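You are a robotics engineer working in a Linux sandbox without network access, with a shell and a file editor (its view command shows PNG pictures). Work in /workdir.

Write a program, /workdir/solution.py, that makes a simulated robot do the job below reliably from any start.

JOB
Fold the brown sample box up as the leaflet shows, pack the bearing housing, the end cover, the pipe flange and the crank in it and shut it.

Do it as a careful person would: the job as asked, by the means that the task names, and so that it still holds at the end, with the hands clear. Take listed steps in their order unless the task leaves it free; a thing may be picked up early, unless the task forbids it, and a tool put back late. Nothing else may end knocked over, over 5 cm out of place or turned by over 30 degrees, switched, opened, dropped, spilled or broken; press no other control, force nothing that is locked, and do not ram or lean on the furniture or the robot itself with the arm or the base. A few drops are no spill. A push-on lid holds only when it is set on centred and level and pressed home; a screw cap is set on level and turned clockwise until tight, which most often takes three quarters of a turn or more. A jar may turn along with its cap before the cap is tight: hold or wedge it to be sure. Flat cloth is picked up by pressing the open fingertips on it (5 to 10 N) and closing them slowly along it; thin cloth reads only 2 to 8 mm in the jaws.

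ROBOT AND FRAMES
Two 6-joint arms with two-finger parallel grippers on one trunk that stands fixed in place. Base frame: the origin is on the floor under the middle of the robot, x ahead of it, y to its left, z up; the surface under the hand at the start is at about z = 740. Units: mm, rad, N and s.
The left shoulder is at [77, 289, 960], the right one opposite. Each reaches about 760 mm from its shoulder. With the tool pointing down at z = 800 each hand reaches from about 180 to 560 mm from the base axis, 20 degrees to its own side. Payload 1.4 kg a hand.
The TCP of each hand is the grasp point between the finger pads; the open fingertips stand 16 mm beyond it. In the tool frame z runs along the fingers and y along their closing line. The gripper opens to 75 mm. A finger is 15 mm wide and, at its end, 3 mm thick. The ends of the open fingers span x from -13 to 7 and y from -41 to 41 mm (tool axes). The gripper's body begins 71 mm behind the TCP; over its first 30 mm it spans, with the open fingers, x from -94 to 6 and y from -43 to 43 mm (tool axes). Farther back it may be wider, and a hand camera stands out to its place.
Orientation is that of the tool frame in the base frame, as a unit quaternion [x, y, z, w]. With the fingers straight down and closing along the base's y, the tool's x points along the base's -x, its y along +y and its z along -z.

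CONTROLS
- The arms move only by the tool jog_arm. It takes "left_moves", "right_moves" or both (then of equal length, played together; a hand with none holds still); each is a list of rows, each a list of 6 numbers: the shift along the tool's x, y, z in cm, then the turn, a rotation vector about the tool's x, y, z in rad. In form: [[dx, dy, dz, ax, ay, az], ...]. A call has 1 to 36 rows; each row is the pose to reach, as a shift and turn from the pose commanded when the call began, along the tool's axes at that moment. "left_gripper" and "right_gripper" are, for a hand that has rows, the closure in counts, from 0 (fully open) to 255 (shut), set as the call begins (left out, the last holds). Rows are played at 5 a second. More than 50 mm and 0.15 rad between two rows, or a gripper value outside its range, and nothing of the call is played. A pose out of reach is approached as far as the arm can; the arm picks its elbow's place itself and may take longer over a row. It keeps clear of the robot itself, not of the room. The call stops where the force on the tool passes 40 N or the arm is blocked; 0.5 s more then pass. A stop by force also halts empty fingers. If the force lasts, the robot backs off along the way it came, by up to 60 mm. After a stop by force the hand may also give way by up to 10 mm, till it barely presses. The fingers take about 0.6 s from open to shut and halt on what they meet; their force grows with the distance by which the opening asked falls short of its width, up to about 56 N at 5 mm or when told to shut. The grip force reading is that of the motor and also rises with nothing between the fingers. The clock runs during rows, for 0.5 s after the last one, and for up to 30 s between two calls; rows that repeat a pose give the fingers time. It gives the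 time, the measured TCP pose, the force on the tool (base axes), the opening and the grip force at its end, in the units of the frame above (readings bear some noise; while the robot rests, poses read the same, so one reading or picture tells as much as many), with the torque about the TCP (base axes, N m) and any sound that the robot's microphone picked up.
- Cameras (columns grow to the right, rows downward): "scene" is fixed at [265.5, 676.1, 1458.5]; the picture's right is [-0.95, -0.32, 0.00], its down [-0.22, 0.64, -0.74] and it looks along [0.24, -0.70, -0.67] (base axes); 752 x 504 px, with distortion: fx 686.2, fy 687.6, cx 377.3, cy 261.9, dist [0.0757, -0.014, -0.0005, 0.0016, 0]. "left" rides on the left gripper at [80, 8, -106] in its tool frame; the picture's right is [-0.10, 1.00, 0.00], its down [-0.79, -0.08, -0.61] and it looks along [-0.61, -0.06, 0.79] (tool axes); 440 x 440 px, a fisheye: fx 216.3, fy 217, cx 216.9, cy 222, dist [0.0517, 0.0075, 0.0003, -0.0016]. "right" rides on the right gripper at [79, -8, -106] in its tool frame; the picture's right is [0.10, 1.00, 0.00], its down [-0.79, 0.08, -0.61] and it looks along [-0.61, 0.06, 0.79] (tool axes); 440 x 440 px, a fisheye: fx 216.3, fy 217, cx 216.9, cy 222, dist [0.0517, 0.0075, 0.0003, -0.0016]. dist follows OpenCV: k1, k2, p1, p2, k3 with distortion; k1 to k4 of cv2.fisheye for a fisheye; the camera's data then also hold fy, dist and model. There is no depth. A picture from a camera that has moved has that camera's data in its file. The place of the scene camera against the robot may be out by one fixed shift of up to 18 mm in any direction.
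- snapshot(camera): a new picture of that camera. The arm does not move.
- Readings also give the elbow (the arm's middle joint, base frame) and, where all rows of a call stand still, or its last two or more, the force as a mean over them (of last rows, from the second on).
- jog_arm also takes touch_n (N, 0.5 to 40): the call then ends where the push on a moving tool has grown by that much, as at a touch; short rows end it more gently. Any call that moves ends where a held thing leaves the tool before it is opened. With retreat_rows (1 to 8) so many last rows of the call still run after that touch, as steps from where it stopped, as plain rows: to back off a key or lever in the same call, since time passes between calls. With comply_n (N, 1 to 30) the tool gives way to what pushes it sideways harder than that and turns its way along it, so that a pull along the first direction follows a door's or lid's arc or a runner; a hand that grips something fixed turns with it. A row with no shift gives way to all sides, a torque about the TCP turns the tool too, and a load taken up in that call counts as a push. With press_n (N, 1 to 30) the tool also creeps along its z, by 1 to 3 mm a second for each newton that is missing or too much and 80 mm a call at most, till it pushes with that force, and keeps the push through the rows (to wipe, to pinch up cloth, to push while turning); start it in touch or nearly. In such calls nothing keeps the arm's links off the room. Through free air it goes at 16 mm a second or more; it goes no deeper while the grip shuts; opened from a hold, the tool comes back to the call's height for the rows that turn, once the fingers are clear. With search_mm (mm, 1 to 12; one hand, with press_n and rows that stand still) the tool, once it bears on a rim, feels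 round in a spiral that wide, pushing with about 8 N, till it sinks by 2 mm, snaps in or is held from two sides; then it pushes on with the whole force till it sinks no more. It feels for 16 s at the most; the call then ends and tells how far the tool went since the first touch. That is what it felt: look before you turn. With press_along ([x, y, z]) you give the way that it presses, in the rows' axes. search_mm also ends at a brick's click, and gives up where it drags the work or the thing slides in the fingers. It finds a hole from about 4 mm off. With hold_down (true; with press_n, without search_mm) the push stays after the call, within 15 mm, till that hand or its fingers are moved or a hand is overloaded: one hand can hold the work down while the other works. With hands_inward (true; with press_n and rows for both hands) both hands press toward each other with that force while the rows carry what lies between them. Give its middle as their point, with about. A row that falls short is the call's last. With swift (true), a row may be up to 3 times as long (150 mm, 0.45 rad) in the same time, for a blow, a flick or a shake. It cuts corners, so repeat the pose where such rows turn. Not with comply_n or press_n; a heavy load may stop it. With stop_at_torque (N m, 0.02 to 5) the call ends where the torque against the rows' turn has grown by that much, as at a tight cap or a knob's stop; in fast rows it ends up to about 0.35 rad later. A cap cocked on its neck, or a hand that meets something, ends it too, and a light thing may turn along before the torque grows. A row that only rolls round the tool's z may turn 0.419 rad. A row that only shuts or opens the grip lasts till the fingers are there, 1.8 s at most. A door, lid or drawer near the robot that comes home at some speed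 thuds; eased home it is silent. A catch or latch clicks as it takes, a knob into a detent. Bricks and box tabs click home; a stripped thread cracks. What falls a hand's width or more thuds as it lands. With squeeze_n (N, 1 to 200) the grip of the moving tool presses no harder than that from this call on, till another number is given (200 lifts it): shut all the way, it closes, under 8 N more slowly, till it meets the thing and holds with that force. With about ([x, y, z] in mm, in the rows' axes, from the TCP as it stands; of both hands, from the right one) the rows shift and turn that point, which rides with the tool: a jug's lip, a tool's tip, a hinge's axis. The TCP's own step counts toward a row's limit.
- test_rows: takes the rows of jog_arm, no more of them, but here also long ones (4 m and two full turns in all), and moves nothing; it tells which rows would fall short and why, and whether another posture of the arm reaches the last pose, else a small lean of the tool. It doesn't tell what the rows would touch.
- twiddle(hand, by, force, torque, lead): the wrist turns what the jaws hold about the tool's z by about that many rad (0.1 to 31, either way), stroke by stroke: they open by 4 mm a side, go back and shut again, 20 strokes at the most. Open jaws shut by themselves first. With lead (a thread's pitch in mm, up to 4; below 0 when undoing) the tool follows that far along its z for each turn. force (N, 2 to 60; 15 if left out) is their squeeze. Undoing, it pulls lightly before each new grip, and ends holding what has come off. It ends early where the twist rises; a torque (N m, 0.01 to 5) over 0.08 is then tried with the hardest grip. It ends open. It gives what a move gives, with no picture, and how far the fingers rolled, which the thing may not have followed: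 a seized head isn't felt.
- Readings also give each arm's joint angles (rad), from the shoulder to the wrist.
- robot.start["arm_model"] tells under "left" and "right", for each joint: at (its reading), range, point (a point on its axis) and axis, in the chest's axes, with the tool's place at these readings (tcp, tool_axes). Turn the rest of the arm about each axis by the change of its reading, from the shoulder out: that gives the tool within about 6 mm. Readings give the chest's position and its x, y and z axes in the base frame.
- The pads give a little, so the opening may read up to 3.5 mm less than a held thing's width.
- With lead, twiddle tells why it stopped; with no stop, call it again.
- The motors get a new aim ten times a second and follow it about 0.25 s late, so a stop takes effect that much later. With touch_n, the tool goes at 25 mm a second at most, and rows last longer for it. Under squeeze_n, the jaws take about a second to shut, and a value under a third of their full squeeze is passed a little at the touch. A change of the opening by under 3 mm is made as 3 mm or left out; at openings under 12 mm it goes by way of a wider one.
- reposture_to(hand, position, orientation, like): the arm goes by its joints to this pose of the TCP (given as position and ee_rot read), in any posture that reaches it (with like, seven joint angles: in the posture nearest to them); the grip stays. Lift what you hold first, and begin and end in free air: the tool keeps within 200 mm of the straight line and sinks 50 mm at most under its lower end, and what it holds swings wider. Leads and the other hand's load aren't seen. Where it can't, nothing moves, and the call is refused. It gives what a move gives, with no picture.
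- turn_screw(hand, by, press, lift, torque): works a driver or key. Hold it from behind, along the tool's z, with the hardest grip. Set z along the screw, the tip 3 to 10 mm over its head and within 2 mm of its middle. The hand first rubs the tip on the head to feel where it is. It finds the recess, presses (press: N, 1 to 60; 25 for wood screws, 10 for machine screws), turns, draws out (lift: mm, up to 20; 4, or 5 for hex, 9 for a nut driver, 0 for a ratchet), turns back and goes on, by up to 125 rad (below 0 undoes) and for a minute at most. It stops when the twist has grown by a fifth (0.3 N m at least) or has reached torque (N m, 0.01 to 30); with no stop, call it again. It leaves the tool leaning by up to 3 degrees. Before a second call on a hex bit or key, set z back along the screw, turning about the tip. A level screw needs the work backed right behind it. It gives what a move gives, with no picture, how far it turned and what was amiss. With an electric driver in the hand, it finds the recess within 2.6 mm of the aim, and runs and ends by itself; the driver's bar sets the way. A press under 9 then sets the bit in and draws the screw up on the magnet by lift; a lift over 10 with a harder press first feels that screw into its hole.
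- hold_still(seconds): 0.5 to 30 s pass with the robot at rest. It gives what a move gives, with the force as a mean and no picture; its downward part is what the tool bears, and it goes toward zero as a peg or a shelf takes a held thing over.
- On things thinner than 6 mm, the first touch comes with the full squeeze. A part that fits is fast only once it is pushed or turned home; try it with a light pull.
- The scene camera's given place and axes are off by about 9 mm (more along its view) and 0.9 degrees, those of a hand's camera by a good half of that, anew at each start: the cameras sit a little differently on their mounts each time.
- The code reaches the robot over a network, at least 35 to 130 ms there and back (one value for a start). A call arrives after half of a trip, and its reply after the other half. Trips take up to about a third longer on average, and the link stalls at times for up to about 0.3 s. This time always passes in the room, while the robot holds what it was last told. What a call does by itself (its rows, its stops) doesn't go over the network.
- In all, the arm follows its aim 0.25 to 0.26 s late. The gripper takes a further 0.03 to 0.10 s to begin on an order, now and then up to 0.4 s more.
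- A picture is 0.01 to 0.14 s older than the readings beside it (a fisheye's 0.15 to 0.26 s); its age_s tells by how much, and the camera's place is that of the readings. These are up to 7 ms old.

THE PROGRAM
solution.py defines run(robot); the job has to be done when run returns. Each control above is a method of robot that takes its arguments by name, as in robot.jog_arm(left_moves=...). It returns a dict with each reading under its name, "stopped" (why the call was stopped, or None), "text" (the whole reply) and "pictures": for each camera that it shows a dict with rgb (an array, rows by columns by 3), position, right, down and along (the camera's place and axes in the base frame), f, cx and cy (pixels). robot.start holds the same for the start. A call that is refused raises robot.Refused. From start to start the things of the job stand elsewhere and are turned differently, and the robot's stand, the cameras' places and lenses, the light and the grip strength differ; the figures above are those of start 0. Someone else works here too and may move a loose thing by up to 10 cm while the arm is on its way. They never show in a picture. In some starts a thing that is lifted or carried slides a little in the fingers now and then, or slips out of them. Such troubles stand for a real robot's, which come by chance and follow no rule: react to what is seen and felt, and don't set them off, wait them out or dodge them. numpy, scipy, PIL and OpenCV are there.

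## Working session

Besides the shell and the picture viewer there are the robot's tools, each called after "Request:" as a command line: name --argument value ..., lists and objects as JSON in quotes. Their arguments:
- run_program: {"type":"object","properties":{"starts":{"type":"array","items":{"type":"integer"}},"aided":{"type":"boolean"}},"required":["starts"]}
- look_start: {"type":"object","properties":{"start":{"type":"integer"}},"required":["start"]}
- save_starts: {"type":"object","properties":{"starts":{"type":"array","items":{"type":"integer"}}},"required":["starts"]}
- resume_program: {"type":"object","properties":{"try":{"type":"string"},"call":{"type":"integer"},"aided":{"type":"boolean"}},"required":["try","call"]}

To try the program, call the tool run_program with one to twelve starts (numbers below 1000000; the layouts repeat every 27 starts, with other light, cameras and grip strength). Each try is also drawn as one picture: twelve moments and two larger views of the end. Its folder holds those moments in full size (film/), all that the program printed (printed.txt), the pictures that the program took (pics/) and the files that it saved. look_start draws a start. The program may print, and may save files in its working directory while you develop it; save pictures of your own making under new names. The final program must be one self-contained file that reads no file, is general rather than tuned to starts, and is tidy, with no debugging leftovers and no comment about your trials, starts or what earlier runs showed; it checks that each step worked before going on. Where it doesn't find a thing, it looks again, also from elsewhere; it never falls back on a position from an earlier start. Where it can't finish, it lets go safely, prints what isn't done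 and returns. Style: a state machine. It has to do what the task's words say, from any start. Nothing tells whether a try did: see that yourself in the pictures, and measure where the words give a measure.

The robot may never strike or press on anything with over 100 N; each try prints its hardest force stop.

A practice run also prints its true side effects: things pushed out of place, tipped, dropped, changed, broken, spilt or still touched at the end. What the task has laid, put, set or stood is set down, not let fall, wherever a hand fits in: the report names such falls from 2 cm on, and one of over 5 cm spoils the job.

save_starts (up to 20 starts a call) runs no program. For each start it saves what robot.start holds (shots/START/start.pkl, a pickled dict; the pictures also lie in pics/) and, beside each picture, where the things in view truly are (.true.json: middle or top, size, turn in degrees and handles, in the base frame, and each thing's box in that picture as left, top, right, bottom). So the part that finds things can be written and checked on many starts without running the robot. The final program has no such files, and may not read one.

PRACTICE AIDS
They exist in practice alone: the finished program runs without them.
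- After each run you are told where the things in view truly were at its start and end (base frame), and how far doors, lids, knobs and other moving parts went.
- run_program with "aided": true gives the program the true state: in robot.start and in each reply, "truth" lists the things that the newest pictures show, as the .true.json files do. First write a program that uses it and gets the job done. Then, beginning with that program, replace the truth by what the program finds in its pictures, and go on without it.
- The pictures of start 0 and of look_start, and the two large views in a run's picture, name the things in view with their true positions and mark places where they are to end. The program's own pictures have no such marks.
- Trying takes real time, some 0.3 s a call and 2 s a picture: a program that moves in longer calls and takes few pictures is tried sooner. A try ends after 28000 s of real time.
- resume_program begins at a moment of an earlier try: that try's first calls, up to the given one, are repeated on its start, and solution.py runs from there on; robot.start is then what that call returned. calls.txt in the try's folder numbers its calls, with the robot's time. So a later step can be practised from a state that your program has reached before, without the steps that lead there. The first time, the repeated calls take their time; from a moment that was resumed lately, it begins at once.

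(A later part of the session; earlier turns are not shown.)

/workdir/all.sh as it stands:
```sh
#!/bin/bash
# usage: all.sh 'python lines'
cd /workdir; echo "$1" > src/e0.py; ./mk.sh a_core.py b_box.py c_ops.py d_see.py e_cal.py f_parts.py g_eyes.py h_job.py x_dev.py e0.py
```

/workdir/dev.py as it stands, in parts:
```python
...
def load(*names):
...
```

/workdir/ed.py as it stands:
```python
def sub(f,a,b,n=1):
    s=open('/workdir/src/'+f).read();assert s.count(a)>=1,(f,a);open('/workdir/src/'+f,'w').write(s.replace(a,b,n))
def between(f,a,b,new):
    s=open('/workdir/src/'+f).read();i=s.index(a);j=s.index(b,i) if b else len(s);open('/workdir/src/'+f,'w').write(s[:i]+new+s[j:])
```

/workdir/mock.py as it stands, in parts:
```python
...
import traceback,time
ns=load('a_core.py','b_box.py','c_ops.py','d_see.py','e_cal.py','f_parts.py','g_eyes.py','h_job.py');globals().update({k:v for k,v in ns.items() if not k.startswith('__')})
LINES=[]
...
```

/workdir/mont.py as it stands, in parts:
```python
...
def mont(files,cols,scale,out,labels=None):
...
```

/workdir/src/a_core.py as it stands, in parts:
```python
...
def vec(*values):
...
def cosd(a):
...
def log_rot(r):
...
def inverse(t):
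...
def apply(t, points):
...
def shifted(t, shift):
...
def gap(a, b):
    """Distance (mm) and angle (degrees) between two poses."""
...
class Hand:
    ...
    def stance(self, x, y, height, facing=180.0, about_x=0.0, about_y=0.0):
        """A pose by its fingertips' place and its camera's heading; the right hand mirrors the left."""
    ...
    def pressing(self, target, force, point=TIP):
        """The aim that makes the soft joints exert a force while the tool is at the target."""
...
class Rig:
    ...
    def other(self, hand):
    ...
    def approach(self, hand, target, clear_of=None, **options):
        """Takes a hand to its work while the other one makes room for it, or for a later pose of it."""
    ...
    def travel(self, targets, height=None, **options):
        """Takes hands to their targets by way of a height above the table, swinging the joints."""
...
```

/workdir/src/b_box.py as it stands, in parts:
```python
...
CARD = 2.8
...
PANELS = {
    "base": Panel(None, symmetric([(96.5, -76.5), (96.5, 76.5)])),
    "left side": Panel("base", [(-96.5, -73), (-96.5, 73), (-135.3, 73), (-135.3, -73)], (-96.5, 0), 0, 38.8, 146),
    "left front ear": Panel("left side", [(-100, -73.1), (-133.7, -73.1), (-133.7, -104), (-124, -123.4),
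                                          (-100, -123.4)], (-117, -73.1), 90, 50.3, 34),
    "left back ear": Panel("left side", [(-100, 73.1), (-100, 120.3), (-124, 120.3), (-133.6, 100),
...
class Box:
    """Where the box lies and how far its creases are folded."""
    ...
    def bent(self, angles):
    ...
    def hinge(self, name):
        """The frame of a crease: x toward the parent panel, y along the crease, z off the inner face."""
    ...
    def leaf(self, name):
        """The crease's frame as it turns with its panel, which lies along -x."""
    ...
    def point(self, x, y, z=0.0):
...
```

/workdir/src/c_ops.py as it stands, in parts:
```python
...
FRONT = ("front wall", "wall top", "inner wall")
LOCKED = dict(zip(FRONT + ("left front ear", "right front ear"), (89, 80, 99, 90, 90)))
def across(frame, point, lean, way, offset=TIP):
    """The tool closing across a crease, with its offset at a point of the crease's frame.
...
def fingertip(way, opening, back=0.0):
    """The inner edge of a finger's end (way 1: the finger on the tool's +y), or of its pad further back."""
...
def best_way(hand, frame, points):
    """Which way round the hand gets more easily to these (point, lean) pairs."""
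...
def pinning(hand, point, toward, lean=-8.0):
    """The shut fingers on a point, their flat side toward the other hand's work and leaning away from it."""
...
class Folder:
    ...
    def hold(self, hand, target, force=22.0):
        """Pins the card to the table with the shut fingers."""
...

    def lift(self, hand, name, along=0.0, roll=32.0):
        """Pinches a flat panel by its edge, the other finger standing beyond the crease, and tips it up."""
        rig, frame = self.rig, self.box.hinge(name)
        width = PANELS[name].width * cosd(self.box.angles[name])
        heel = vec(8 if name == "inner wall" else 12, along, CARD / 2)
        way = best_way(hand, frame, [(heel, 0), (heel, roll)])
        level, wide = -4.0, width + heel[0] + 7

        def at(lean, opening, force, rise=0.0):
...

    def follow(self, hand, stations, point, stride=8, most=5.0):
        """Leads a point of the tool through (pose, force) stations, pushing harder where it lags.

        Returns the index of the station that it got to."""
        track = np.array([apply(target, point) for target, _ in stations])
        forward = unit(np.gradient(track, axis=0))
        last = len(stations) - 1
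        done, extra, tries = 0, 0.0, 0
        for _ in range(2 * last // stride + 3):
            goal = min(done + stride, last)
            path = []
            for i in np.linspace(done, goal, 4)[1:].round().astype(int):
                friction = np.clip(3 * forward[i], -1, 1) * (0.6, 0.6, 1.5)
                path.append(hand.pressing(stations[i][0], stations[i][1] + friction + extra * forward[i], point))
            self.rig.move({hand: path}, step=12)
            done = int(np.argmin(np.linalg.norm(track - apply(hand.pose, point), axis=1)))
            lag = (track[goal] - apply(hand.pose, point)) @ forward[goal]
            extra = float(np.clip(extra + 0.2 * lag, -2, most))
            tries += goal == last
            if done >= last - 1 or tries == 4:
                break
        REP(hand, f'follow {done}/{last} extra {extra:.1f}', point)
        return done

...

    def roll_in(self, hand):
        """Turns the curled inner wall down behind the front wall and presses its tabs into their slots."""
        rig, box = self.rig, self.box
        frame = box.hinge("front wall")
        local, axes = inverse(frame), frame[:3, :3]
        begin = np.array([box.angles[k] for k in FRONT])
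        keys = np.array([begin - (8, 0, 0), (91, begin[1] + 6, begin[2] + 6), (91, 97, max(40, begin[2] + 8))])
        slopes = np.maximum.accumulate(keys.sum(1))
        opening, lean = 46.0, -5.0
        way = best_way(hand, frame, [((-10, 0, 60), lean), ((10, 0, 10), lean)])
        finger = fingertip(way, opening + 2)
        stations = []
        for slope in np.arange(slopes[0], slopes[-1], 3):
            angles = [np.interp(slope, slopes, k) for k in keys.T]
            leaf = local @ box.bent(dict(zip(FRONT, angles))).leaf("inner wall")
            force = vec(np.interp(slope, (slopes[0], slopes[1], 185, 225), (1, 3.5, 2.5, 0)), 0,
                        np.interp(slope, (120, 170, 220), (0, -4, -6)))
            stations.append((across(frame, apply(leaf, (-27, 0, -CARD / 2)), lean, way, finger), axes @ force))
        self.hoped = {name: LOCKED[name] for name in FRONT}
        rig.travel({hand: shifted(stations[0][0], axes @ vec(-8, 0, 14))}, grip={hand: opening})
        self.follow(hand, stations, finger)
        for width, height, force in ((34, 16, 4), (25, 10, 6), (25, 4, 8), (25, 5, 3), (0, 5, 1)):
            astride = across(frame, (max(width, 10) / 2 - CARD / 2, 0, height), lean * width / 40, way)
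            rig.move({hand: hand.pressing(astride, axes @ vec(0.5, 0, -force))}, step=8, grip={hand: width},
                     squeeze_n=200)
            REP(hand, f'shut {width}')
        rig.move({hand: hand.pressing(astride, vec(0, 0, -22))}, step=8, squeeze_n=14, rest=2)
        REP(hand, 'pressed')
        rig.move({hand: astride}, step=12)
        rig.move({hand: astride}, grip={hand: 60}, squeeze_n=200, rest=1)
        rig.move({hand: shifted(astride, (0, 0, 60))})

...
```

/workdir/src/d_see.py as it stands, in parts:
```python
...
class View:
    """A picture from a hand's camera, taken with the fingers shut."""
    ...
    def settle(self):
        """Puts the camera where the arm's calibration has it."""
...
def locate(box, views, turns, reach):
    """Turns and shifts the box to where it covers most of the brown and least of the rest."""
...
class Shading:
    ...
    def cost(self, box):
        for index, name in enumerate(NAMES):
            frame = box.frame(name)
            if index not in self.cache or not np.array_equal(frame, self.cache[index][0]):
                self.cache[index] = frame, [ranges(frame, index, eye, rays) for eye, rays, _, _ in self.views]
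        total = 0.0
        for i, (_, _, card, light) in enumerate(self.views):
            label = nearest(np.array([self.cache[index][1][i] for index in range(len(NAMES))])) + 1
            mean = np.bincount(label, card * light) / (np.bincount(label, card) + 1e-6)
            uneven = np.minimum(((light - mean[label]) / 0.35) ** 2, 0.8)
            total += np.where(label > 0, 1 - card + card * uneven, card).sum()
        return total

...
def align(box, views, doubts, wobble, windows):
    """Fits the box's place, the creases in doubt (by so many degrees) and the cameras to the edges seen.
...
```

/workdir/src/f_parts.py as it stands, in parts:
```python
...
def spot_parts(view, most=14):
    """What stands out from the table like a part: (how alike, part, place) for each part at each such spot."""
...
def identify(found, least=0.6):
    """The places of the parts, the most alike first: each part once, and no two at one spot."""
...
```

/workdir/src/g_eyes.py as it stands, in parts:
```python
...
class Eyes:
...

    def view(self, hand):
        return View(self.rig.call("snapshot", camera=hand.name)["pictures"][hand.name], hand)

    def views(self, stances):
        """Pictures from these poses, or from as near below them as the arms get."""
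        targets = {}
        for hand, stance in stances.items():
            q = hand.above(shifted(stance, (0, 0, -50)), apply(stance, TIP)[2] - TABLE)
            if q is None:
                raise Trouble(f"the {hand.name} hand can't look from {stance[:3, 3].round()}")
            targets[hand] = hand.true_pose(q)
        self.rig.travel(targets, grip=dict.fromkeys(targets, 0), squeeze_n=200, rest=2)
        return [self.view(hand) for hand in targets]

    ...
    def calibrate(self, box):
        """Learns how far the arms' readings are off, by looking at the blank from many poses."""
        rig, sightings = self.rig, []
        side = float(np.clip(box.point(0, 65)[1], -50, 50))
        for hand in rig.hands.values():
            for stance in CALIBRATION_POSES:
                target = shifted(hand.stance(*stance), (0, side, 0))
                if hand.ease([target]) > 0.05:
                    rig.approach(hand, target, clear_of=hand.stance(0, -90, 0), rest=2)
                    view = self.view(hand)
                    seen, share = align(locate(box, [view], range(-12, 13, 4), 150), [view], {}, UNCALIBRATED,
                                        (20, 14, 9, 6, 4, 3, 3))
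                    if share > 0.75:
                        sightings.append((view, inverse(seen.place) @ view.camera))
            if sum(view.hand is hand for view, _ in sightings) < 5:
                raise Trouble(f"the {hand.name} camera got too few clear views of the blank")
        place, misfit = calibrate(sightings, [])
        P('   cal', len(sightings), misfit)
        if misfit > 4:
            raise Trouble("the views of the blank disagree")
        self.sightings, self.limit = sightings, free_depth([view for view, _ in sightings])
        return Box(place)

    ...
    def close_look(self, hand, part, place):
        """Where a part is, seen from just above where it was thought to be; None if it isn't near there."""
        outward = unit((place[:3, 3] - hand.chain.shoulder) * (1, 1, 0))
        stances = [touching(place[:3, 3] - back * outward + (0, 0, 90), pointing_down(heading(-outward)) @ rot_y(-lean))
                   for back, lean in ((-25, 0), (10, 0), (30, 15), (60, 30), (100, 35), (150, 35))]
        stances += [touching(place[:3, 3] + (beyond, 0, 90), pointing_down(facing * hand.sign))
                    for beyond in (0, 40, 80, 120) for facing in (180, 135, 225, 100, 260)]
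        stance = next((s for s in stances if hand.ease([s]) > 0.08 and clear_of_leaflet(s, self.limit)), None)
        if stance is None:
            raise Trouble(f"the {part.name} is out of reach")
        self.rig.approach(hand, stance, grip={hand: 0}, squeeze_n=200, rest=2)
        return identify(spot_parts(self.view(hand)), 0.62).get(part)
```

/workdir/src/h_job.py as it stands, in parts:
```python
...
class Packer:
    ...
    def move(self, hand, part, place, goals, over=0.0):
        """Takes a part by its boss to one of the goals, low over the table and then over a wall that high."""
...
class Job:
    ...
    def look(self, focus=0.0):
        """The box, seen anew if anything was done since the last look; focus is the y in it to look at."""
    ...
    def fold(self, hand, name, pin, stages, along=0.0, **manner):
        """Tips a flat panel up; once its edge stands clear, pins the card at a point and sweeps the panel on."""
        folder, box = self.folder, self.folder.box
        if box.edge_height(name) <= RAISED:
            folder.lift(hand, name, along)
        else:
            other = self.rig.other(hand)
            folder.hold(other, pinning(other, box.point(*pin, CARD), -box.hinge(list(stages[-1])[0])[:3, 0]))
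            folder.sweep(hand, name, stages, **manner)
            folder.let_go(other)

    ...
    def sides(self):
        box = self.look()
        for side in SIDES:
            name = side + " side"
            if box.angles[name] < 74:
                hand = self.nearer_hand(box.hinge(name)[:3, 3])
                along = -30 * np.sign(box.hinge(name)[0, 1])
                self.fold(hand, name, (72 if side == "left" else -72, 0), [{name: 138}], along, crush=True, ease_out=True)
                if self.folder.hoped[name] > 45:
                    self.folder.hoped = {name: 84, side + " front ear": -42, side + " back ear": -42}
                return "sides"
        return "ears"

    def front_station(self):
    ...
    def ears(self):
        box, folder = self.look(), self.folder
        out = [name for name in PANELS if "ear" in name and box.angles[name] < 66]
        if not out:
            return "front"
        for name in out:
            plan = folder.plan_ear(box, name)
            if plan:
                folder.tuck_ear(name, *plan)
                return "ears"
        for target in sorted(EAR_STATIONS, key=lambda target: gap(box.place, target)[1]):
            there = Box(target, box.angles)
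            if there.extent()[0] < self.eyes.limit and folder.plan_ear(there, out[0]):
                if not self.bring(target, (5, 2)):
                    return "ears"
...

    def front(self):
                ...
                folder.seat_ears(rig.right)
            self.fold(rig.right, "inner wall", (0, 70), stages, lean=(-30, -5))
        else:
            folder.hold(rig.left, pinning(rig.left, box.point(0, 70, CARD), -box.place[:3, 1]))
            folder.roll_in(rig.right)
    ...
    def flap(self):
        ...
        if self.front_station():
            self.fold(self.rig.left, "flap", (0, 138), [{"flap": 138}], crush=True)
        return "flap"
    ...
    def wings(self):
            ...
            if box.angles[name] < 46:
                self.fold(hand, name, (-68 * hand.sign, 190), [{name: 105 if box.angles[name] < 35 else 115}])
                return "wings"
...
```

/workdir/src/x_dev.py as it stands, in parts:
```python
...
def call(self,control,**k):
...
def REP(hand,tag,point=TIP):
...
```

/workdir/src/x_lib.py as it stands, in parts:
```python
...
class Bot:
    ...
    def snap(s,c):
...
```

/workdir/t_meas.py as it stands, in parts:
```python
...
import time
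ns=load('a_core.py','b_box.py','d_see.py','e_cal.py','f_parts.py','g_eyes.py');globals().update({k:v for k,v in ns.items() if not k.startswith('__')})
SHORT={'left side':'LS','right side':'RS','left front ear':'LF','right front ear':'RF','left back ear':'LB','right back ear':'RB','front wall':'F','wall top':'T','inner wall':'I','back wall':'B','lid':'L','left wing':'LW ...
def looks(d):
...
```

View /workdir/v/m.png

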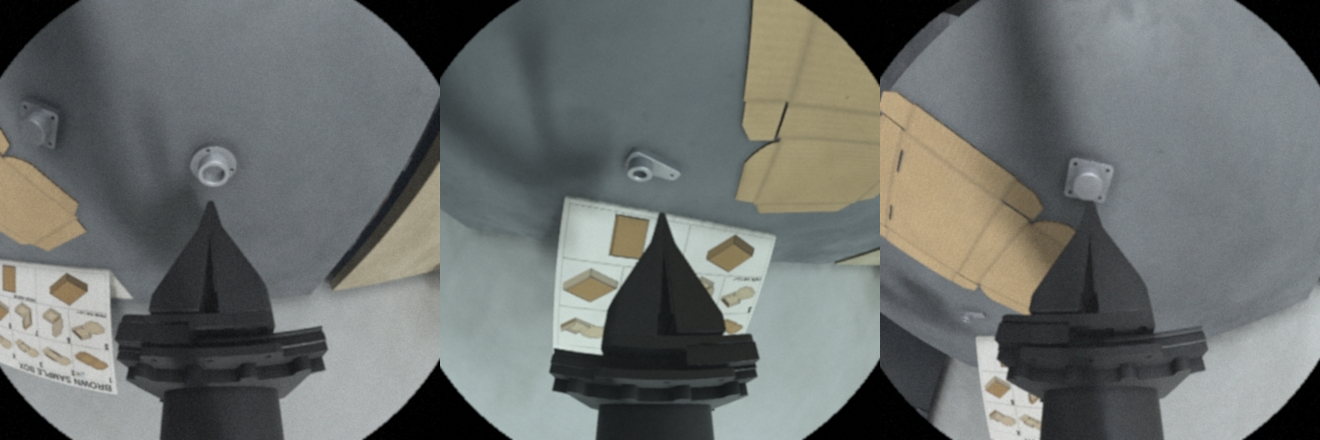

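```bash
cd /workdir; cp -r src src_ctx8; python3 - <<'E'
from ed import *
between('c_ops.py','    def lift(self','    def follow(self','''    def lift(self, hand, name, along=0.0, roll=34.0):
        """Pinches a flat panel by its edge, the other finger standing beyond the crease, and tips it up."""
        rig, frame = self.rig, self.box.hinge(name)
        width = PANELS[name].width * cosd(self.box.angles[name])
        beyond, slack = (0.5, 3.0) if name == "inner wall" else (8.0, 4.5)
        heel = vec(beyond + 3.5, along, CARD / 2)
        way = best_way(hand, frame, [(heel, 0), (heel, roll)])
        level, wide = -4.0, width + heel[0] + 7

        def at(lean, opening, force, rise=0.0):
            finger = fingertip(way, opening)
            return hand.pressing(across(frame, heel + (0, 0, rise), lean, way, finger), vec(0, 0, -force), finger)

        self.hoped = {name: 18}
        rig.approach(hand, at(level, wide, 0, 25), grip={hand: wide}, squeeze_n=200)
        for tries_left in (2, 1, 0):
            rig.move({hand: [at(level, wide, 0, 4), at(level, wide, 2), at(level, wide, 14)]}, step=10)
            rig.move({hand: at(level, wide - 8, 14)}, grip={hand: 10}, rest=2, squeeze_n=8)
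            excess = hand.width - width - beyond
            REP(hand, 'touched')
            if abs(excess) < slack or not tries_left:
                break
            rig.move({hand: [at(level, wide, 2), at(level, wide, 0, 6)]}, step=12, grip={hand: wide}, squeeze_n=200)
            heel[0] -= np.clip(excess, -5, 5) if hand.width > 20 else 4
        heel[0] = apply(inverse(frame) @ hand.pose, fingertip(way, hand.width))[0]
        rig.move({hand: at(level, hand.width, 22)}, step=12)
        rig.move({hand: hand.aim}, squeeze_n=13, rest=1)
        pinched = hand.width
        REP(hand, 'pinched')
        rig.move({hand: at(2, pinched, 22)}, step=45)
        rig.move({hand: [at(18, pinched, 21), at(roll, pinched, 17)]}, step=45, turn_step=4.5, squeeze_n=18)
        rig.call("hold_still", seconds=3)
        REP(hand, 'rolled')
        rig.move({hand: at(roll - 4, pinched, 5)}, step=20, grip={hand: pinched + 4}, squeeze_n=200)
        rig.move({hand: [at(roll - 10, wide, 3), at(roll / 2, wide, 0, 8), at(0, wide, 0, 40)]}, grip={hand: wide})

''')
between('c_ops.py','    def roll_in(self','        rig.move({hand: hand.pressing(astride, vec(0, 0, -22))}','''    def roll_in(self, hand):
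        """One finger rights the front wall while the other turns the inner wall down; both press its tabs home."""
        rig, box = self.rig, self.box
        frame = box.hinge("front wall")
        axes = frame[:3, :3]
        begin = apply(inverse(frame) @ box.leaf("inner wall"), (-18, 0, 0))[0] - 45
        way = best_way(hand, frame, [((begin, 0, 24), -45), ((0, 0, 5), 0)])
        outer = fingertip(-way, 42)
        stations = [(across(frame, (x, 0, 24), -45, way, outer), axes[:, 0] * np.interp(x, (-45, -22, -7), (0, 3, 6)))
                    for x in np.arange(begin, -6, 2.5)]
        self.hoped = {name: LOCKED[name] for name in FRONT}
        rig.travel({hand: shifted(stations[0][0], (0, 0, 25))}, grip={hand: 42})
        rig.move({hand: stations[0][0]}, step=12)
        self.follow(hand, stations, outer, most=2)
        for height, lean, opening, inward, down in ((25, -32, 38, 5, 3), (24, -17, 34, 3.5, 5), (18, -7, 30, 2, 6),
                                                    (10, -3, 25, 1, 6), (4, -3, 25, 0.5, 8), (5, -3, 25, 0.5, 3)):
            target = across(frame, (-2, 0, height), lean, way, fingertip(-way, opening))
            rig.move({hand: hand.pressing(target, axes @ vec(inward, 0, -down))}, step=10, grip={hand: opening},
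                     squeeze_n=200)
            REP(hand, f'shut {opening}', fingertip(-way, opening))
        astride = across(frame, (3.6, 0, 5), 0, way)
        rig.move({hand: hand.pressing(astride, axes @ vec(0.5, 0, -1))}, step=8, grip={hand: 0})
''')
sub('h_job.py','''            other = self.rig.other(hand)
            folder.hold(other, pinning(other, box.point(*pin, CARD), -box.hinge(list(stages[-1])[0])[:3, 0]))
''','''            other, (x, y, lean) = self.rig.other(hand), pin
            folder.hold(other, pinning(other, box.point(x, y, CARD), -box.hinge(list(stages[-1])[0])[:3, 0], lean))
''')
sub('h_job.py','pins the card at a point and','pins the card (x, y, lean) and')
sub('h_job.py','(72 if side == "left" else -72, 0)','(72 if side == "left" else -72, 0, -8)')
sub('h_job.py','"inner wall", (0, 70), stages','"inner wall", (0, 50, -20), stages')
sub('h_job.py','box.point(0, 70, CARD), -box.place[:3, 1]))','box.point(0, 50, CARD), -box.place[:3, 1], -20))')
sub('h_job.py','(0, 138)','(0, 138, -8)')
sub('h_job.py','(-68 * hand.sign, 190)','(-68 * hand.sign, 190, -8)')
sub('h_job.py','''        box, folder = self.look(), self.folder
        out = [name for name in PANELS if "ear" in name and box.angles[name] < 66]
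        if not out:
            return "front"
''','''        folder, ears = self.folder, [name for name in PANELS if "ear" in name]
        folder.hoped = {name: folder.box.angles[name] for name in ears} | folder.hoped
        box = self.look()
        out = [name for name in ears if box.angles[name] < 66]
        if not out:
            return "front" if self.front_station() else "ears"
''')
sub('d_see.py','1 - card + card * uneven','1 - card + 0.3 * card * uneven')
sub('g_eyes.py','((-25, 0), (10, 0), (30, 15)','((-25, 0), (10, 12), (30, 18)')
sub('g_eyes.py','''        return identify(spot_parts(self.view(hand)), 0.62).get(part)''','''        found = spot_parts(self.view(hand))
        there = [entry for entry in found if gap(entry[2], place)[0] < 25]
        return (identify(there, 0.45) | identify(found, 0.62)).get(part)''')
E
python3 t_meas.py 065_start27:0:999 065_start37:0:430 065_start40:0:300 065_start33:0:999 065_start28:0:400 2>&1 | tail -30 | cut -c1-170; cp src/d_see.py /tmp/d_new.py; cp src_ctx8/d_see.py src/d_see.py; echo OLD; python3 t_meas.py 065_start27:0:999 065_start37:0:430 065_start40:0:300 065_start33:0:999 065_start28:0:400 2>&1 | tail -30 | cut -c1-170; cp /tmp/d_new.py src/d_see.py
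```

```text
065_start37 430 0.81 {'LF': (81, 90), 'RF': (82, 90), 'T': (88, 81), 'I': (90, 98)}
065_start40 244 0.44 {}
065_start40 263 0.41 {}
065_start33 220 0.91 {'LB': (77, 87)}
065_start33 229 0.88 {'LB': (77, 87)}
065_start33 245 0.86 {'LB': (77, 87)}
065_start33 261 0.77 {'LB': (77, 87)}
065_start33 270 0.79 {'LB': (77, 87)}
065_start33 285 0.77 {'LB': (77, 87)}
065_start33 300 0.76 {'LB': (77, 87)}
065_start33 315 0.77 {'LB': (77, 87)}
065_start33 330 0.77 {'LB': (77, 86)}
065_start33 345 0.77 {'LB': (77, 86)}
065_start33 360 0.76 {'LB': (77, 86)}
065_start33 375 0.76 {'LB': (77, 86)}
065_start33 384 0.81 {'LB': (77, 86)}
065_start33 399 0.80 {'LB': (77, 86)}
065_start33 414 0.79 {'LB': (77, 86)}
065_start33 429 0.79 {'LB': (77, 86)}
065_start33 444 0.78 {'LB': (77, 86)}
065_start33 469 0.76 {'LB': (77, 86)}
065_start33 499 0.82 {'LB': (77, 86)}
065_start33 521 0.74 {'LB': (77, 86), 'T': (69, 54), 'I': (50, 62)}
065_start33 551 0.77 {'LB': (77, 86)}
065_start33 572 0.74 {'LB': (77, 86), 'T': (58, 52), 'I': (55, 62)}
065_start33 596 0.75 {'LB': (77, 86)}
065_start33 619 0.75 {'LB': (77, 86)}
065_start33 642 0.76 {'LB': (77, 86), 'T': (44, 52), 'I': (70, 62)}
065_start28 358 0.81 {'F': (7, 14)}
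LS 0.1/2.0 RS 0.1/2.5 LF -1.6/7.2 RF -1.9/9.5 LB -3.0/9.4 RB -0.7/10.4 F -1.1/3.9 T 13.5/13.8 I -12.2/12.5 B -0.7/2.1 L -0.8/1.3 LW -1.8/17.5 RW -1.7/2.9 FL 1.9/1.9
OLD
065_start40 266 0.92 {'RF': (96, -14)}
065_start40 282 0.86 {'RF': (96, -14)}
065_start40 291 0.82 {'RF': (96, -14)}
065_start33 220 0.91 {'LB': (73, 87)}
065_start33 229 0.88 {'LB': (73, 87)}
065_start33 245 0.85 {'LB': (73, 87)}
065_start33 261 0.79 {'LB': (73, 87)}
065_start33 270 0.79 {'LB': (73, 87)}
065_start33 285 0.77 {'LB': (73, 87)}
065_start33 300 0.75 {'LB': (73, 87)}
065_start33 315 0.75 {'LB': (73, 87)}
065_start33 330 0.75 {'LB': (73, 86)}
065_start33 345 0.75 {'LB': (73, 86)}
065_start33 360 0.75 {'LB': (73, 86)}
065_start33 375 0.75 {'LB': (73, 86)}
065_start33 384 0.81 {'LB': (73, 86)}
065_start33 399 0.78 {'LB': (73, 86)}
065_start33 414 0.77 {'LB': (73, 86)}
065_start33 429 0.78 {'LB': (73, 86)}
065_start33 444 0.78 {'LB': (73, 86)}
065_start33 469 0.71 {'LB': (73, 86), 'T': (46, 53)}
065_start33 499 0.76 {'LB': (73, 86), 'T': (26, 56), 'I': (92, 62)}
065_start33 521 0.74 {'LB': (73, 86), 'F': (49, 40), 'T': (19, 54), 'I': (93, 62)}
065_start33 551 0.73 {'LB': (73, 86), 'T': (21, 52), 'I': (90, 56)}
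065_start33 572 0.74 {'LB': (73, 86), 'F': (48, 40), 'T': (18, 52), 'I': (93, 62)}
065_start33 596 0.73 {'LB': (73, 86), 'T': (20, 50), 'I': (91, 62)}
065_start33 619 0.73 {'LB': (73, 86), 'T': (21, 48), 'I': (90, 62)}
065_start33 642 0.74 {'LB': (73, 86), 'T': (27, 52), 'I': (87, 62)}
065_start28 331 0.80 {'T': (44, 56)}
LS 0.1/2.0 RS 0.0/2.5 LF -1.6/8.1 RF -1.7/10.0 LB -3.0/13.4 RB 0.6/10.8 F -2.0/5.6 T 22.7/29.1 I -20.3/27.7 B -0.6/2.0 L -0.9/1.4 LW -1.9/28.0 RW -1.9/3.0 FL 2.0/2.1
```

```bash
cd /workdir; python3 t_show.py 065_start40 244 0 2>&1 | tail -1 | cut -c1-200; python3 -c "
import cv2;i=cv2.imread('v/m.png');cv2.imwrite('v/m.png',i[:i.shape[0]//2])"; cat mockall.sh; ./all.sh "pass"; timeout 500 python3 mock.py 0 3 2>&1 | tail -8 | cut -c1-200
```

```text
{'LS': (80, 76), 'RS': (88, 84), 'LF': (-22, -21), 'RF': (96, -14), 'LB': (81, 82), 'RB': (-43, -42), 'F': (0, 0), 'T': (0, 0), 'I': (0, 0), 'B': (0, 0), 'L': (0, -1), 'LW': (0, 0), 'RW': (0, 0), 'FL'
cd /workdir; (python3 mock.py 0 1 2 3 4 5 6 7 8 9 10 11 12 13 > v/m1.txt 2>&1 & python3 mock.py 14 15 16 17 18 19 20 21 22 23 24 25 26 > v/m2.txt 2>&1; wait); cat v/m1.txt v/m2.txt | cut -c1-260
0 None [1, 5, 3, 5, 7, 4, 3, 6, 2, 6, 3] 424 795 []
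3 None [1, 5, 2, 5, 7, 4, 3, 6, 2, 6, 3] 417 786 []
```

View /workdir/v/m.png

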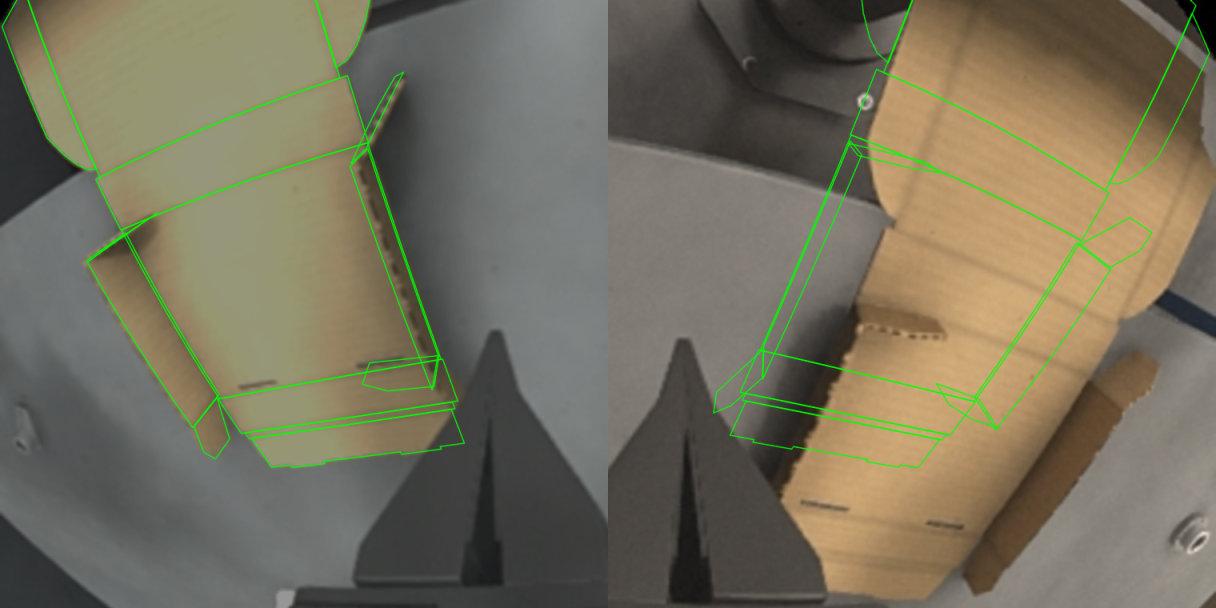

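```bash
cd /workdir; python3 - <<'E'
import pickle,numpy as np
np.set_printoptions(precision=2,suppress=True,linewidth=200)
L=pickle.load(open('runs/065_start40/log.pkl','rb'))
for n in list(range(240,246)):
    l=L[n-1];r=l['r'];print(n,l['name'],len(l['args'].get('right_moves',[])),r.get('clock'),l['q']['right'],(l['sent']['right']-l['q']['right']),r.get('right_position'))
print(L[241]['r']['text'][:600])
R=pickle.load(open('runs/065_start40/views.pkl','rb'))
for r in R:
    if r['call'] in (228,244,247): print(r['call'],r['pic']['position'],r['pic']['along'],r['pic'].get('age_s'))
E
```

```text
240 jog_arm 9 439.4 [0.26 1.35 0.46 1.35 1.24 0.81] [-0.   -0.05  0.01 -0.02 -0.01 -0.  ] [516.7, -94.1, 796.2]
241 jog_arm 0 441.4 [0.26 1.33 0.46 1.34 1.24 0.81] [-0.   -0.03  0.01 -0.01 -0.01 -0.  ] [521.8, -92.8, 803.4]
242 jog_arm 12 444.6 [0.28 0.55 1.33 1.31 1.53 0.12] [ 0.01  0.02 -0.02  0.03  0.   -0.  ] [397.7, -188.2, 930.7]
243 snapshot 0 None [0.28 0.55 1.33 1.31 1.53 0.12] [ 0.01  0.02 -0.02  0.03  0.   -0.  ] None
244 snapshot 0 None [0.28 0.55 1.33 1.31 1.53 0.12] [ 0.01  0.02 -0.02  0.03  0.   -0.  ] None
245 jog_arm 5 450.0 [ 0.29  0.43  1.53  1.26  1.53 -0.21] [ 0.   -0.01 -0.    0.    0.   -0.01] [365.6, -212.5, 926.7]
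clock: 444.6
left_position: [400.6, 157.5, 923.0]
left_ee_rot: [0.1, 0.994, -0.024, 0.027]
left_contact_force: [0.3, -0.7, -1.7]
left_mean force: [1.13, -0.47, -0.66]
left_moment: [-0.05, -0.04, -0.03]
left_gripper_width: 0.0
left_finger_force: 44.8
left_joint angles: [0.363, 0.496, 0.0, 1.421, 1.161, 1.539, 0.164]
left_elbow: [196.0, 248.0, 1192.1]
right_position: [397.7, -188.2, 930.7]
right_ee_rot: [-0.08, 0.996, 0.016, -0.024]
right_contact_force: [-8.5, -2.9, -3.5]
right_mean force: [-1.58, -1.08, -0.86]
right_moment: [0.03, -0.11, -0.05]
right_gripper_width: 0.0
right_finger_force: 44.2

228 [ 327.1 -205.7 1037.8] [ 0.52  0.17 -0.84] 0.2
244 [ 325.3 -211.2 1038.6] [ 0.54  0.18 -0.82] 0.192
247 [ 308.1 -258.9 1036.6] [ 0.44  0.36 -0.83] 0.203
```

```bash
cd /workdir; python3 - <<'E'
import pickle,numpy as np,glob
np.set_printoptions(precision=2,suppress=True,linewidth=200)
L=pickle.load(open('runs/065_start40/log.pkl','rb'))
print(np.array(L[241]['args']['right_moves'])); print(L[241]['r']['text'][600:1200]); print(L[243]['r'].get('text','')[:400])
# how settled are the arms before snapshots in general
for d in sorted(glob.glob('runs/065*')):
    L=pickle.load(open(d+'/log.pkl','rb'));o=[]
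    for i,l in enumerate(L[:-1]):
        if L[i+1]['name']=='snapshot' and l['name']=='jog_arm':
            for h in ('left','right'):
                f=np.linalg.norm(np.subtract(l['r'][h+'_contact_force'],l['r'].get(h+'_mean force',l['r'][h+'_contact_force'])))
                if f>4: o.append((i+1,h[0],round(f)))
    print(d[14:],o)
E
```

```text
[[  0.15   0.17  -0.66  -0.    -0.     0.  ]
 [  0.3    0.34  -1.31  -0.    -0.     0.  ]
 [  1.42  -0.17  -4.39   0.04  -0.02  -0.09]
 [  2.01  -1.61  -4.66   0.07  -0.03  -0.17]
 [  2.98  -2.9   -6.17   0.11  -0.04  -0.26]
 [  4.06  -4.35  -7.72   0.15  -0.05  -0.34]
 [  5.2   -5.97  -9.21   0.19  -0.05  -0.43]
 [  6.39  -7.76 -10.62   0.24  -0.05  -0.52]
 [  7.63  -9.7  -11.94   0.28  -0.05  -0.61]
 [  8.9  -11.77 -13.15   0.32  -0.04  -0.69]
 [  8.9  -11.77 -13.15   0.32  -0.04  -0.69]
 [  8.9  -11.77 -13.15   0.32  -0.04  -0.69]]
right_joint angles: [0.284, 0.546, 0.0, 1.33, 1.306, 1.531, 0.124]
right_elbow: [210.8, -255.9, 1184.9]
left joints allow a turn about the tool's z of: [2.269, -1.92]
right joints allow a turn about the tool's z of: [1.92, -2.269]
chest position: [0.0, 0.1, 960.0]
chest axes: [[1.0, 0.0, 0.0], [0.0, 1.0, 0.0], [0.0, 0.0, 1.0]]
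taken
27 [(6, 'l', 5), (10, 'l', 5), (48, 'l', 6), (48, 'r', 5), (257, 'r', 9), (273, 'r', 4), (291, 'l', 4), (315, 'l', 5), (315, 'r', 4), (355, 'l', 10), (490, 'r', 8), (502, 'l', 4), (625, 'l', 5), (651, 'r', 5), (667, 'l', 5)]
28 [(34, 'r', 8), (48, 'r', 7), (54, 'l', 7), (82, 'r', 5), (262, 'l', 6), (280, 'l', 4), (304, 'l', 16), (499, 'l', 5), (619, 'l', 8)]
33 [(18, 'l', 7), (48, 'r', 5), (81, 'r', 6), (130, 'l', 7), (130, 'r', 5), (186, 'l', 4), (186, 'r', 5), (218, 'l', 5), (283, 'l', 7), (298, 'l', 4), (328, 'l', 13), (328, 'r', 5), (373, 'l', 4), (382, 'l', 4), (397, 'r', 5), (412, 'l', 5), (442, 'l', 5), (594, 'l', 7)]
37 [(3, 'l', 6), (6, 'l', 4), (10, 'l', 4), (24, 'r', 4), (108, 'l', 4), (228, 'l', 5), (260, 'l', 5), (269, 'l', 5), (284, 'l', 7), (314, 'l', 6), (353, 'l', 10), (368, 'l', 4), (428, 'r', 5), (461, 'l', 9), (461, 'r', 8), (485, 'r', 5), (497, 'r', 4), (518, 'r', 6), (542, 'l', 8), (542, 'r', 7), (554, 'r', 5), (566, 'r', 10)]
38 [(6, 'l', 5), (10, 'l', 5), (16, 'l', 5), (28, 'r', 5), (34, 'r', 4), (54, 'l', 9), (230, 'l', 4), (246, 'r', 4), (295, 'l', 5), (310, 'l', 4), (322, 'l', 4), (337, 'l', 5), (370, 'l', 4), (379, 'l', 4), (463, 'l', 6), (505, 'r', 6), (533, 'r', 5), (561, 'l', 13)]
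40 [(10, 'l', 6), (34, 'r', 5), (51, 'l', 4), (54, 'l', 5), (54, 'r', 4), (57, 'r', 5), (77, 'l', 4), (105, 'r', 8), (114, 'l', 4), (138, 'r', 4), (242, 'r', 8), (261, 'r', 9), (304, 'l', 5), (316, 'l', 5), (527, 'l', 6), (548, 'r', 7), (618, 'l', 4), (699, 'l', 10)]
43 [(3, 'l', 9), (10, 'l', 5), (12, 'l', 6), (28, 'r', 8), (54, 'l', 5), (91, 'l', 8), (94, 'r', 4), (112, 'l', 5), (139, 'l', 4), (158, 'l', 4), (164, 'l', 5), (164, 'r', 12), (188, 'l', 4), (203, 'l', 5), (203, 'r', 5), (209, 'l', 6), (209, 'r', 4)]
51 [(10, 'l', 4), (48, 'l', 4), (51, 'l', 7), (90, 'r', 5), (262, 'l', 6), (287, 'r', 5), (359, 'l', 4), (374, 'l', 6), (474, 'r', 4), (630, 'r', 7), (650, 'l', 9), (690, 'r', 6)]
```

```bash
cd /workdir; cat > t_x.py <<'E'
from t_meas import *
from mont import mont
d='runs/065_start40';ims=[]
for r,m,vs,T in looks(d):
    if r['call'] in (228,244,263):
        v=vs[1];ims.append(v.rgb[...,::-1]);box=Box(m['place'],m['angles']).bent(T)
        if r['call']==228: continue
        b=locate(box,[v],range(-30,31,4),300);b,s=align(b,[v],{},(40,10),(20,14,9,6,4,3,3));cam=box.place@inverse(b.place)@v.camera;v.settle()
        print(r['call'],round(s,2),cam[:3,3].round(),v.camera[:3,3].round(),np.degrees(log_rot(cam[:3,:3]@v.camera[:3,:3].T)).round(1))
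mont(ims,3,1,'v/m.png')
E
python3 t_x.py
```

```text
244 0.92 [ 278. -217.  997.] [ 316. -204. 1031.] [-2.3  8.1 -0.3]
263 0.39 [ 170. -266.  812.] [ 314. -203. 1031.] [ 25.7  -2.5 -12.1]
```

View /workdir/v/m.png

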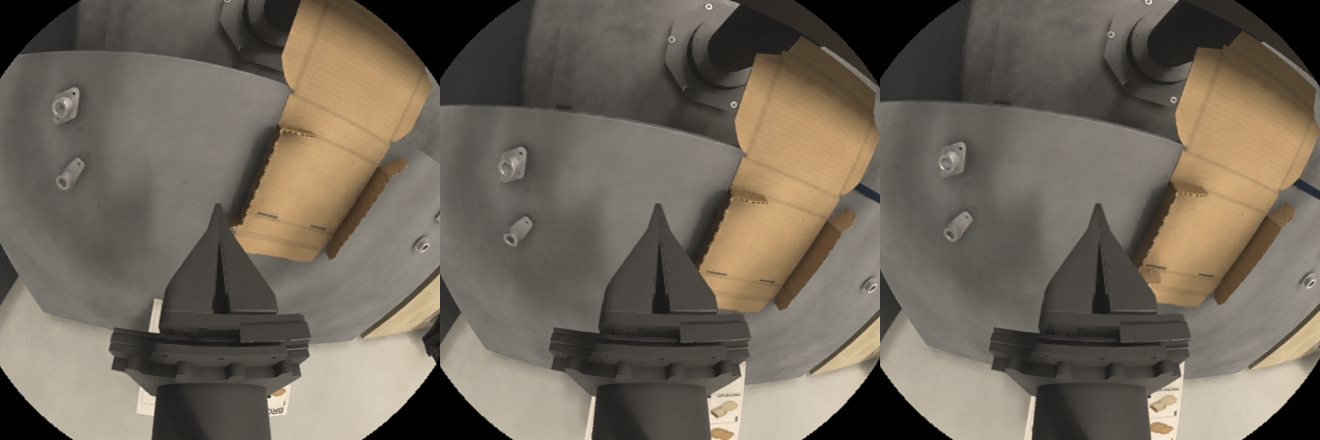

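```bash
cd /workdir; python3 - <<'E'
from ed import *
sub('g_eyes.py','''    def view(self, hand):
        return View(self.rig.call("snapshot", camera=hand.name)["pictures"][hand.name], hand)
''','''    def snap(self, *hands):
        """A view from each of these hands, once the arms have come to rest."""
        self.rig.call("hold_still", seconds=0.8)
        return [View(self.rig.call("snapshot", camera=hand.name)["pictures"][hand.name], hand) for hand in hands]
''')
sub('g_eyes.py','''squeeze_n=200, rest=2)
        return [self.view(hand) for hand in targets]''','''squeeze_n=200)
        return self.snap(*targets)''')
sub('g_eyes.py','''clear_of=hand.stance(0, -90, 0), rest=2)
                    view = self.view(hand)''','''clear_of=hand.stance(0, -90, 0))
                    view, = self.snap(hand)''')
sub('g_eyes.py','''squeeze_n=200, rest=2)
        found = spot_parts(self.view(hand))''','''squeeze_n=200)
        found = spot_parts(*self.snap(hand))''')
E
grep -n "\.view(\|def view\|Eyes\." mock.py | head; ./all.sh "pass"; ./mockall.sh
```

```text
0 survey [1, 0, 0, 0, 0, 0, 0, 0, 0, 0, 0] 5 2 ['Traceback (most recent call last):\n  File "/workdir/mock.py", line 49, in sim\n    try: j.run()\n         ~~~~~^^\n  File "joined", line 1591, in run\n  File "joined", line 1595, in step\n  File "joined", line 
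1 survey [1, 0, 0, 0, 0, 0, 0, 0, 0, 0, 0] 5 3 ['Traceback (most recent call last):\n  File "/workdir/mock.py", line 49, in sim\n    try: j.run()\n         ~~~~~^^\n  File "joined", line 1591, in run\n  File "joined", line 1595, in step\n  File "joined", line 
2 survey [1, 0, 0, 0, 0, 0, 0, 0, 0, 0, 0] 5 2 ['Traceback (most recent call last):\n  File "/workdir/mock.py", line 49, in sim\n    try: j.run()\n         ~~~~~^^\n  File "joined", line 1591, in run\n  File "joined", line 1595, in step\n  File "joined", line 
3 survey [1, 0, 0, 0, 0, 0, 0, 0, 0, 0, 0] 5 3 ['Traceback (most recent call last):\n  File "/workdir/mock.py", line 49, in sim\n    try: j.run()\n         ~~~~~^^\n  File "joined", line 1591, in run\n  File "joined", line 1595, in step\n  File "joined", line 
4 survey [1, 0, 0, 0, 0, 0, 0, 0, 0, 0, 0] 5 2 ['Traceback (most recent call last):\n  File "/workdir/mock.py", line 49, in sim\n    try: j.run()\n         ~~~~~^^\n  File "joined", line 1591, in run\n  File "joined", line 1595, in step\n  File "joined", line 
5 survey [1, 0, 0, 0, 0, 0, 0, 0, 0, 0, 0] 5 3 ['Traceback (most recent call last):\n  File "/workdir/mock.py", line 49, in sim\n    try: j.run()\n         ~~~~~^^\n  File "joined", line 1591, in run\n  File "joined", line 1595, in step\n  File "joined", line 
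6 survey [1, 0, 0, 0, 0, 0, 0, 0, 0, 0, 0] 5 4 ['Traceback (most recent call last):\n  File "/workdir/mock.py", line 49, in sim\n    try: j.run()\n         ~~~~~^^\n  File "joined", line 1591, in run\n  File "joined", line 1595, in step\n  File "joined", line 
7 survey [1, 0, 0, 0, 0, 0, 0, 0, 0, 0, 0] 5 3 ['Traceback (most recent call last):\n  File "/workdir/mock.py", line 49, in sim\n    try: j.run()\n         ~~~~~^^\n  File "joined", line 1591, in run\n  File "joined", line 1595, in step\n  File "joined", line 
8 survey [1, 0, 0, 0, 0, 0, 0, 0, 0, 0, 0] 5 3 ['Traceback (most recent call last):\n  File "/workdir/mock.py", line 49, in sim\n    try: j.run()\n         ~~~~~^^\n  File "joined", line 1591, in run\n  File "joined", line 1595, in step\n  File "joined", line 
9 survey [1, 0, 0, 0, 0, 0, 0, 0, 0, 0, 0] 5 3 ['Traceback (most recent call last):\n  File "/workdir/mock.py", line 49, in sim\n    try: j.run()\n         ~~~~~^^\n  File "joined", line 1591, in run\n  File "joined", line 1595, in step\n  File "joined", line 
10 survey [1, 0, 0, 0, 0, 0, 0, 0, 0, 0, 0] 5 2 ['Traceback (most recent call last):\n  File "/workdir/mock.py", line 49, in sim\n    try: j.run()\n         ~~~~~^^\n  File "joined", line 1591, in run\n  File "joined", line 1595, in step\n  File "joined", line
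11 survey [1, 0, 0, 0, 0, 0, 0, 0, 0, 0, 0] 5 2 ['Traceback (most recent call last):\n  File "/workdir/mock.py", line 49, in sim\n    try: j.run()\n         ~~~~~^^\n  File "joined", line 1591, in run\n  File "joined", line 1595, in step\n  File "joined", line
12 survey [1, 0, 0, 0, 0, 0, 0, 0, 0, 0, 0] 5 3 ['Traceback (most recent call last):\n  File "/workdir/mock.py", line 49, in sim\n    try: j.run()\n         ~~~~~^^\n  File "joined", line 1591, in run\n  File "joined", line 1595, in step\n  File "joined", line
13 survey [1, 0, 0, 0, 0, 0, 0, 0, 0, 0, 0] 5 4 ['Traceback (most recent call last):\n  File "/workdir/mock.py", line 49, in sim\n    try: j.run()\n         ~~~~~^^\n  File "joined", line 1591, in run\n  File "joined", line 1595, in step\n  File "joined", line
14 survey [1, 0, 0, 0, 0, 0, 0, 0, 0, 0, 0] 5 3 ['Traceback (most recent call last):\n  File "/workdir/mock.py", line 49, in sim\n    try: j.run()\n         ~~~~~^^\n  File "joined", line 1591, in run\n  File "joined", line 1595, in step\n  File "joined", line
15 survey [1, 0, 0, 0, 0, 0, 0, 0, 0, 0, 0] 5 2 ['Traceback (most recent call last):\n  File "/workdir/mock.py", line 49, in sim\n    try: j.run()\n         ~~~~~^^\n  File "joined", line 1591, in run\n  File "joined", line 1595, in step\n  File "joined", line
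16 survey [1, 0, 0, 0, 0, 0, 0, 0, 0, 0, 0] 5 4 ['Traceback (most recent call last):\n  File "/workdir/mock.py", line 49, in sim\n    try: j.run()\n         ~~~~~^^\n  File "joined", line 1591, in run\n  File "joined", line 1595, in step\n  File "joined", line
17 survey [1, 0, 0, 0, 0, 0, 0, 0, 0, 0, 0] 5 2 ['Traceback (most recent call last):\n  File "/workdir/mock.py", line 49, in sim\n    try: j.run()\n         ~~~~~^^\n  File "joined", line 1591, in run\n  File "joined", line 1595, in step\n  File "joined", line
18 survey [1, 0, 0, 0, 0, 0, 0, 0, 0, 0, 0] 5 2 ['Traceback (most recent call last):\n  File "/workdir/mock.py", line 49, in sim\n    try: j.run()\n         ~~~~~^^\n  File "joined", line 1591, in run\n  File "joined", line 1595, in step\n  File "joined", line
19 survey [1, 0, 0, 0, 0, 0, 0, 0, 0, 0, 0] 5 3 ['Traceback (most recent call last):\n  File "/workdir/mock.py", line 49, in sim\n    try: j.run()\n         ~~~~~^^\n  File "joined", line 1591, in run\n  File "joined", line 1595, in step\n  File "joined", line
20 survey [1, 0, 0, 0, 0, 0, 0, 0, 0, 0, 0] 5 2 ['Traceback (most recent call last):\n  File "/workdir/mock.py", line 49, in sim\n    try: j.run()\n         ~~~~~^^\n  File "joined", line 1591, in run\n  File "joined", line 1595, in step\n  File "joined", line
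21 survey [1, 0, 0, 0, 0, 0, 0, 0, 0, 0, 0] 5 2 ['Traceback (most recent call last):\n  File "/workdir/mock.py", line 49, in sim\n    try: j.run()\n         ~~~~~^^\n  File "joined", line 1591, in run\n  File "joined", line 1595, in step\n  File "joined", line
22 survey [1, 0, 0, 0, 0, 0, 0, 0, 0, 0, 0] 5 3 ['Traceback (most recent call last):\n  File "/workdir/mock.py", line 49, in sim\n    try: j.run()\n         ~~~~~^^\n  File "joined", line 1591, in run\n  File "joined", line 1595, in step\n  File "joined", line
23 survey [1, 0, 0, 0, 0, 0, 0, 0, 0, 0, 0] 5 2 ['Traceback (most recent call last):\n  File "/workdir/mock.py", line 49, in sim\n    try: j.run()\n         ~~~~~^^\n  File "joined", line 1591, in run\n  File "joined", line 1595, in step\n  File "joined", line
24 survey [1, 0, 0, 0, 0, 0, 0, 0, 0, 0, 0] 5 3 ['Traceback (most recent call last):\n  File "/workdir/mock.py", line 49, in sim\n    try: j.run()\n         ~~~~~^^\n  File "joined", line 1591, in run\n  File "joined", line 1595, in step\n  File "joined", line
25 survey [1, 0, 0, 0, 0, 0, 0, 0, 0, 0, 0] 5 3 ['Traceback (most recent call last):\n  File "/workdir/mock.py", line 49, in sim\n    try: j.run()\n         ~~~~~^^\n  File "joined", line 1591, in run\n  File "joined", line 1595, in step\n  File "joined", line
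26 survey [1, 0, 0, 0, 0, 0, 0, 0, 0, 0, 0] 5 2 ['Traceback (most recent call last):\n  File "/workdir/mock.py", line 49, in sim\n    try: j.run()\n         ~~~~~^^\n  File "joined", line 1591, in run\n  File "joined", line 1595, in step\n  File "joined", line
```

```bash
cd /workdir; cat mock.py | cut -c1-220 | sed -n 1,70p
```

```text
from dev import *
from cam0 import truth
import traceback,time
ns=load('a_core.py','b_box.py','c_ops.py','d_see.py','e_cal.py','f_parts.py','g_eyes.py','h_job.py');globals().update({k:v for k,v in ns.items() if not k.startswith('__')})
LINES=[]
ns['MODE']={};ns['REP']=lambda *a,**k:None;ns['P']=lambda *a,**k:LINES.append(' '.join(map(str,a)));ns['print']=lambda *a:None
class Robot:
    class Refused(Exception): pass
def call(self,control,**k):
    self.n=getattr(self,'n',0)+1
    self.t=getattr(self,'t',0)+(0.5+0.2*max(len(k.get(h+'_moves',[])) for h in SIDES) if control=='jog_arm' else k.get('seconds',0.2))
    for h in self.hands.values():
        h.q=h.sent_q.copy();h.reading=h.sent.copy();h.width=75*(1-h.closure/255)
        if k.get('squeeze_n')==25: h.width=28
        elif h.load: h.width=28
        elif k.get('squeeze_n') in (8,13) or (h.closure==221): h.width=40
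    return {'stopped':None}
Rig.call=call
_play=Rig.play
def play(self,rows,o):
    _play(self,rows,o)
    for h in self.hands.values(): h.q=h.sent_q.copy();h.reading=h.sent.copy()
Rig.play=play
DD={1:580}
def sim(i):
    T=truth(i);r=Robot();r.start=start(i);j=Job(r);t=T['brown sample box'];b0=Box(station(*t['centre'][:2],t['yaw']))
    places={p:station(*T[p.name]['centre'][:2],T[p.name]['yaw']) for p in PARTS if p.name in T}
    e=j.eyes;e.view=lambda h:None
    def fb():
        for k in range(len(OUTLOOKS)): e.outlook(k)
        return b0
    e.find_blank=fb;e.saw_metal=lambda p:True
    def cal(b):
        e.limit=DD.get(i,max(660,b.extent()[0]+25));side=float(np.clip(b.point(0,65)[1],-50,50))
        for h in j.rig.hands.values():
            for s in CALIBRATION_POSES:
                t=shifted(h.stance(*s),(0,side,0))
                if h.ease([t])>0.05: j.rig.approach(h,t,clear_of=h.stance(0,-90,0))
                else: LINES.append(f'skip {s}')
        return b
    e.calibrate=cal;ns['calibrate']=lambda *a:None
    ns['measure']=lambda box,hoped,views,wide:(box.bent(hoped),1)
    ns['spot_parts']=lambda v:[(0.9,p,pl) for p,pl in places.items()]
    mv=j.packer.move
    def move(h,p,*a):
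        places[p]=mv(h,p,*a);return places[p]
    j.packer.move=move
    LINES.clear()
    try: j.run()
    except Exception: LINES.append(traceback.format_exc())
    tr=[l for l in LINES if not l.startswith('   ')]
    print(i,j.state,list(j.passes.values()),j.rig.n,round(j.rig.t),sorted(set(tr))[:4])
    if len(sys.argv)==2: print('\n'.join(LINES))
for i in map(int,sys.argv[1:]): sim(i)
```

```bash
cd /workdir; sed -i 's/e.view=lambda h:None/e.snap=lambda *h:[None]*len(h)/' mock.py; echo 'cd /workdir; (python3 mock.py 0 1 2 3 4 5 6 7 8 9 10 11 12 13 > v/m1.txt 2>&1 & python3 mock.py 14 15 16 17 18 19 20 21 22 23 24 25 26 > v/m2.txt 2>&1; wait); cat v/m1.txt v/m2.txt | grep -v " None .*\[\]$" | cut -c1-200 | head -8; echo mock done' > mockall.sh; ./mockall.sh
```

```text
mock done
```

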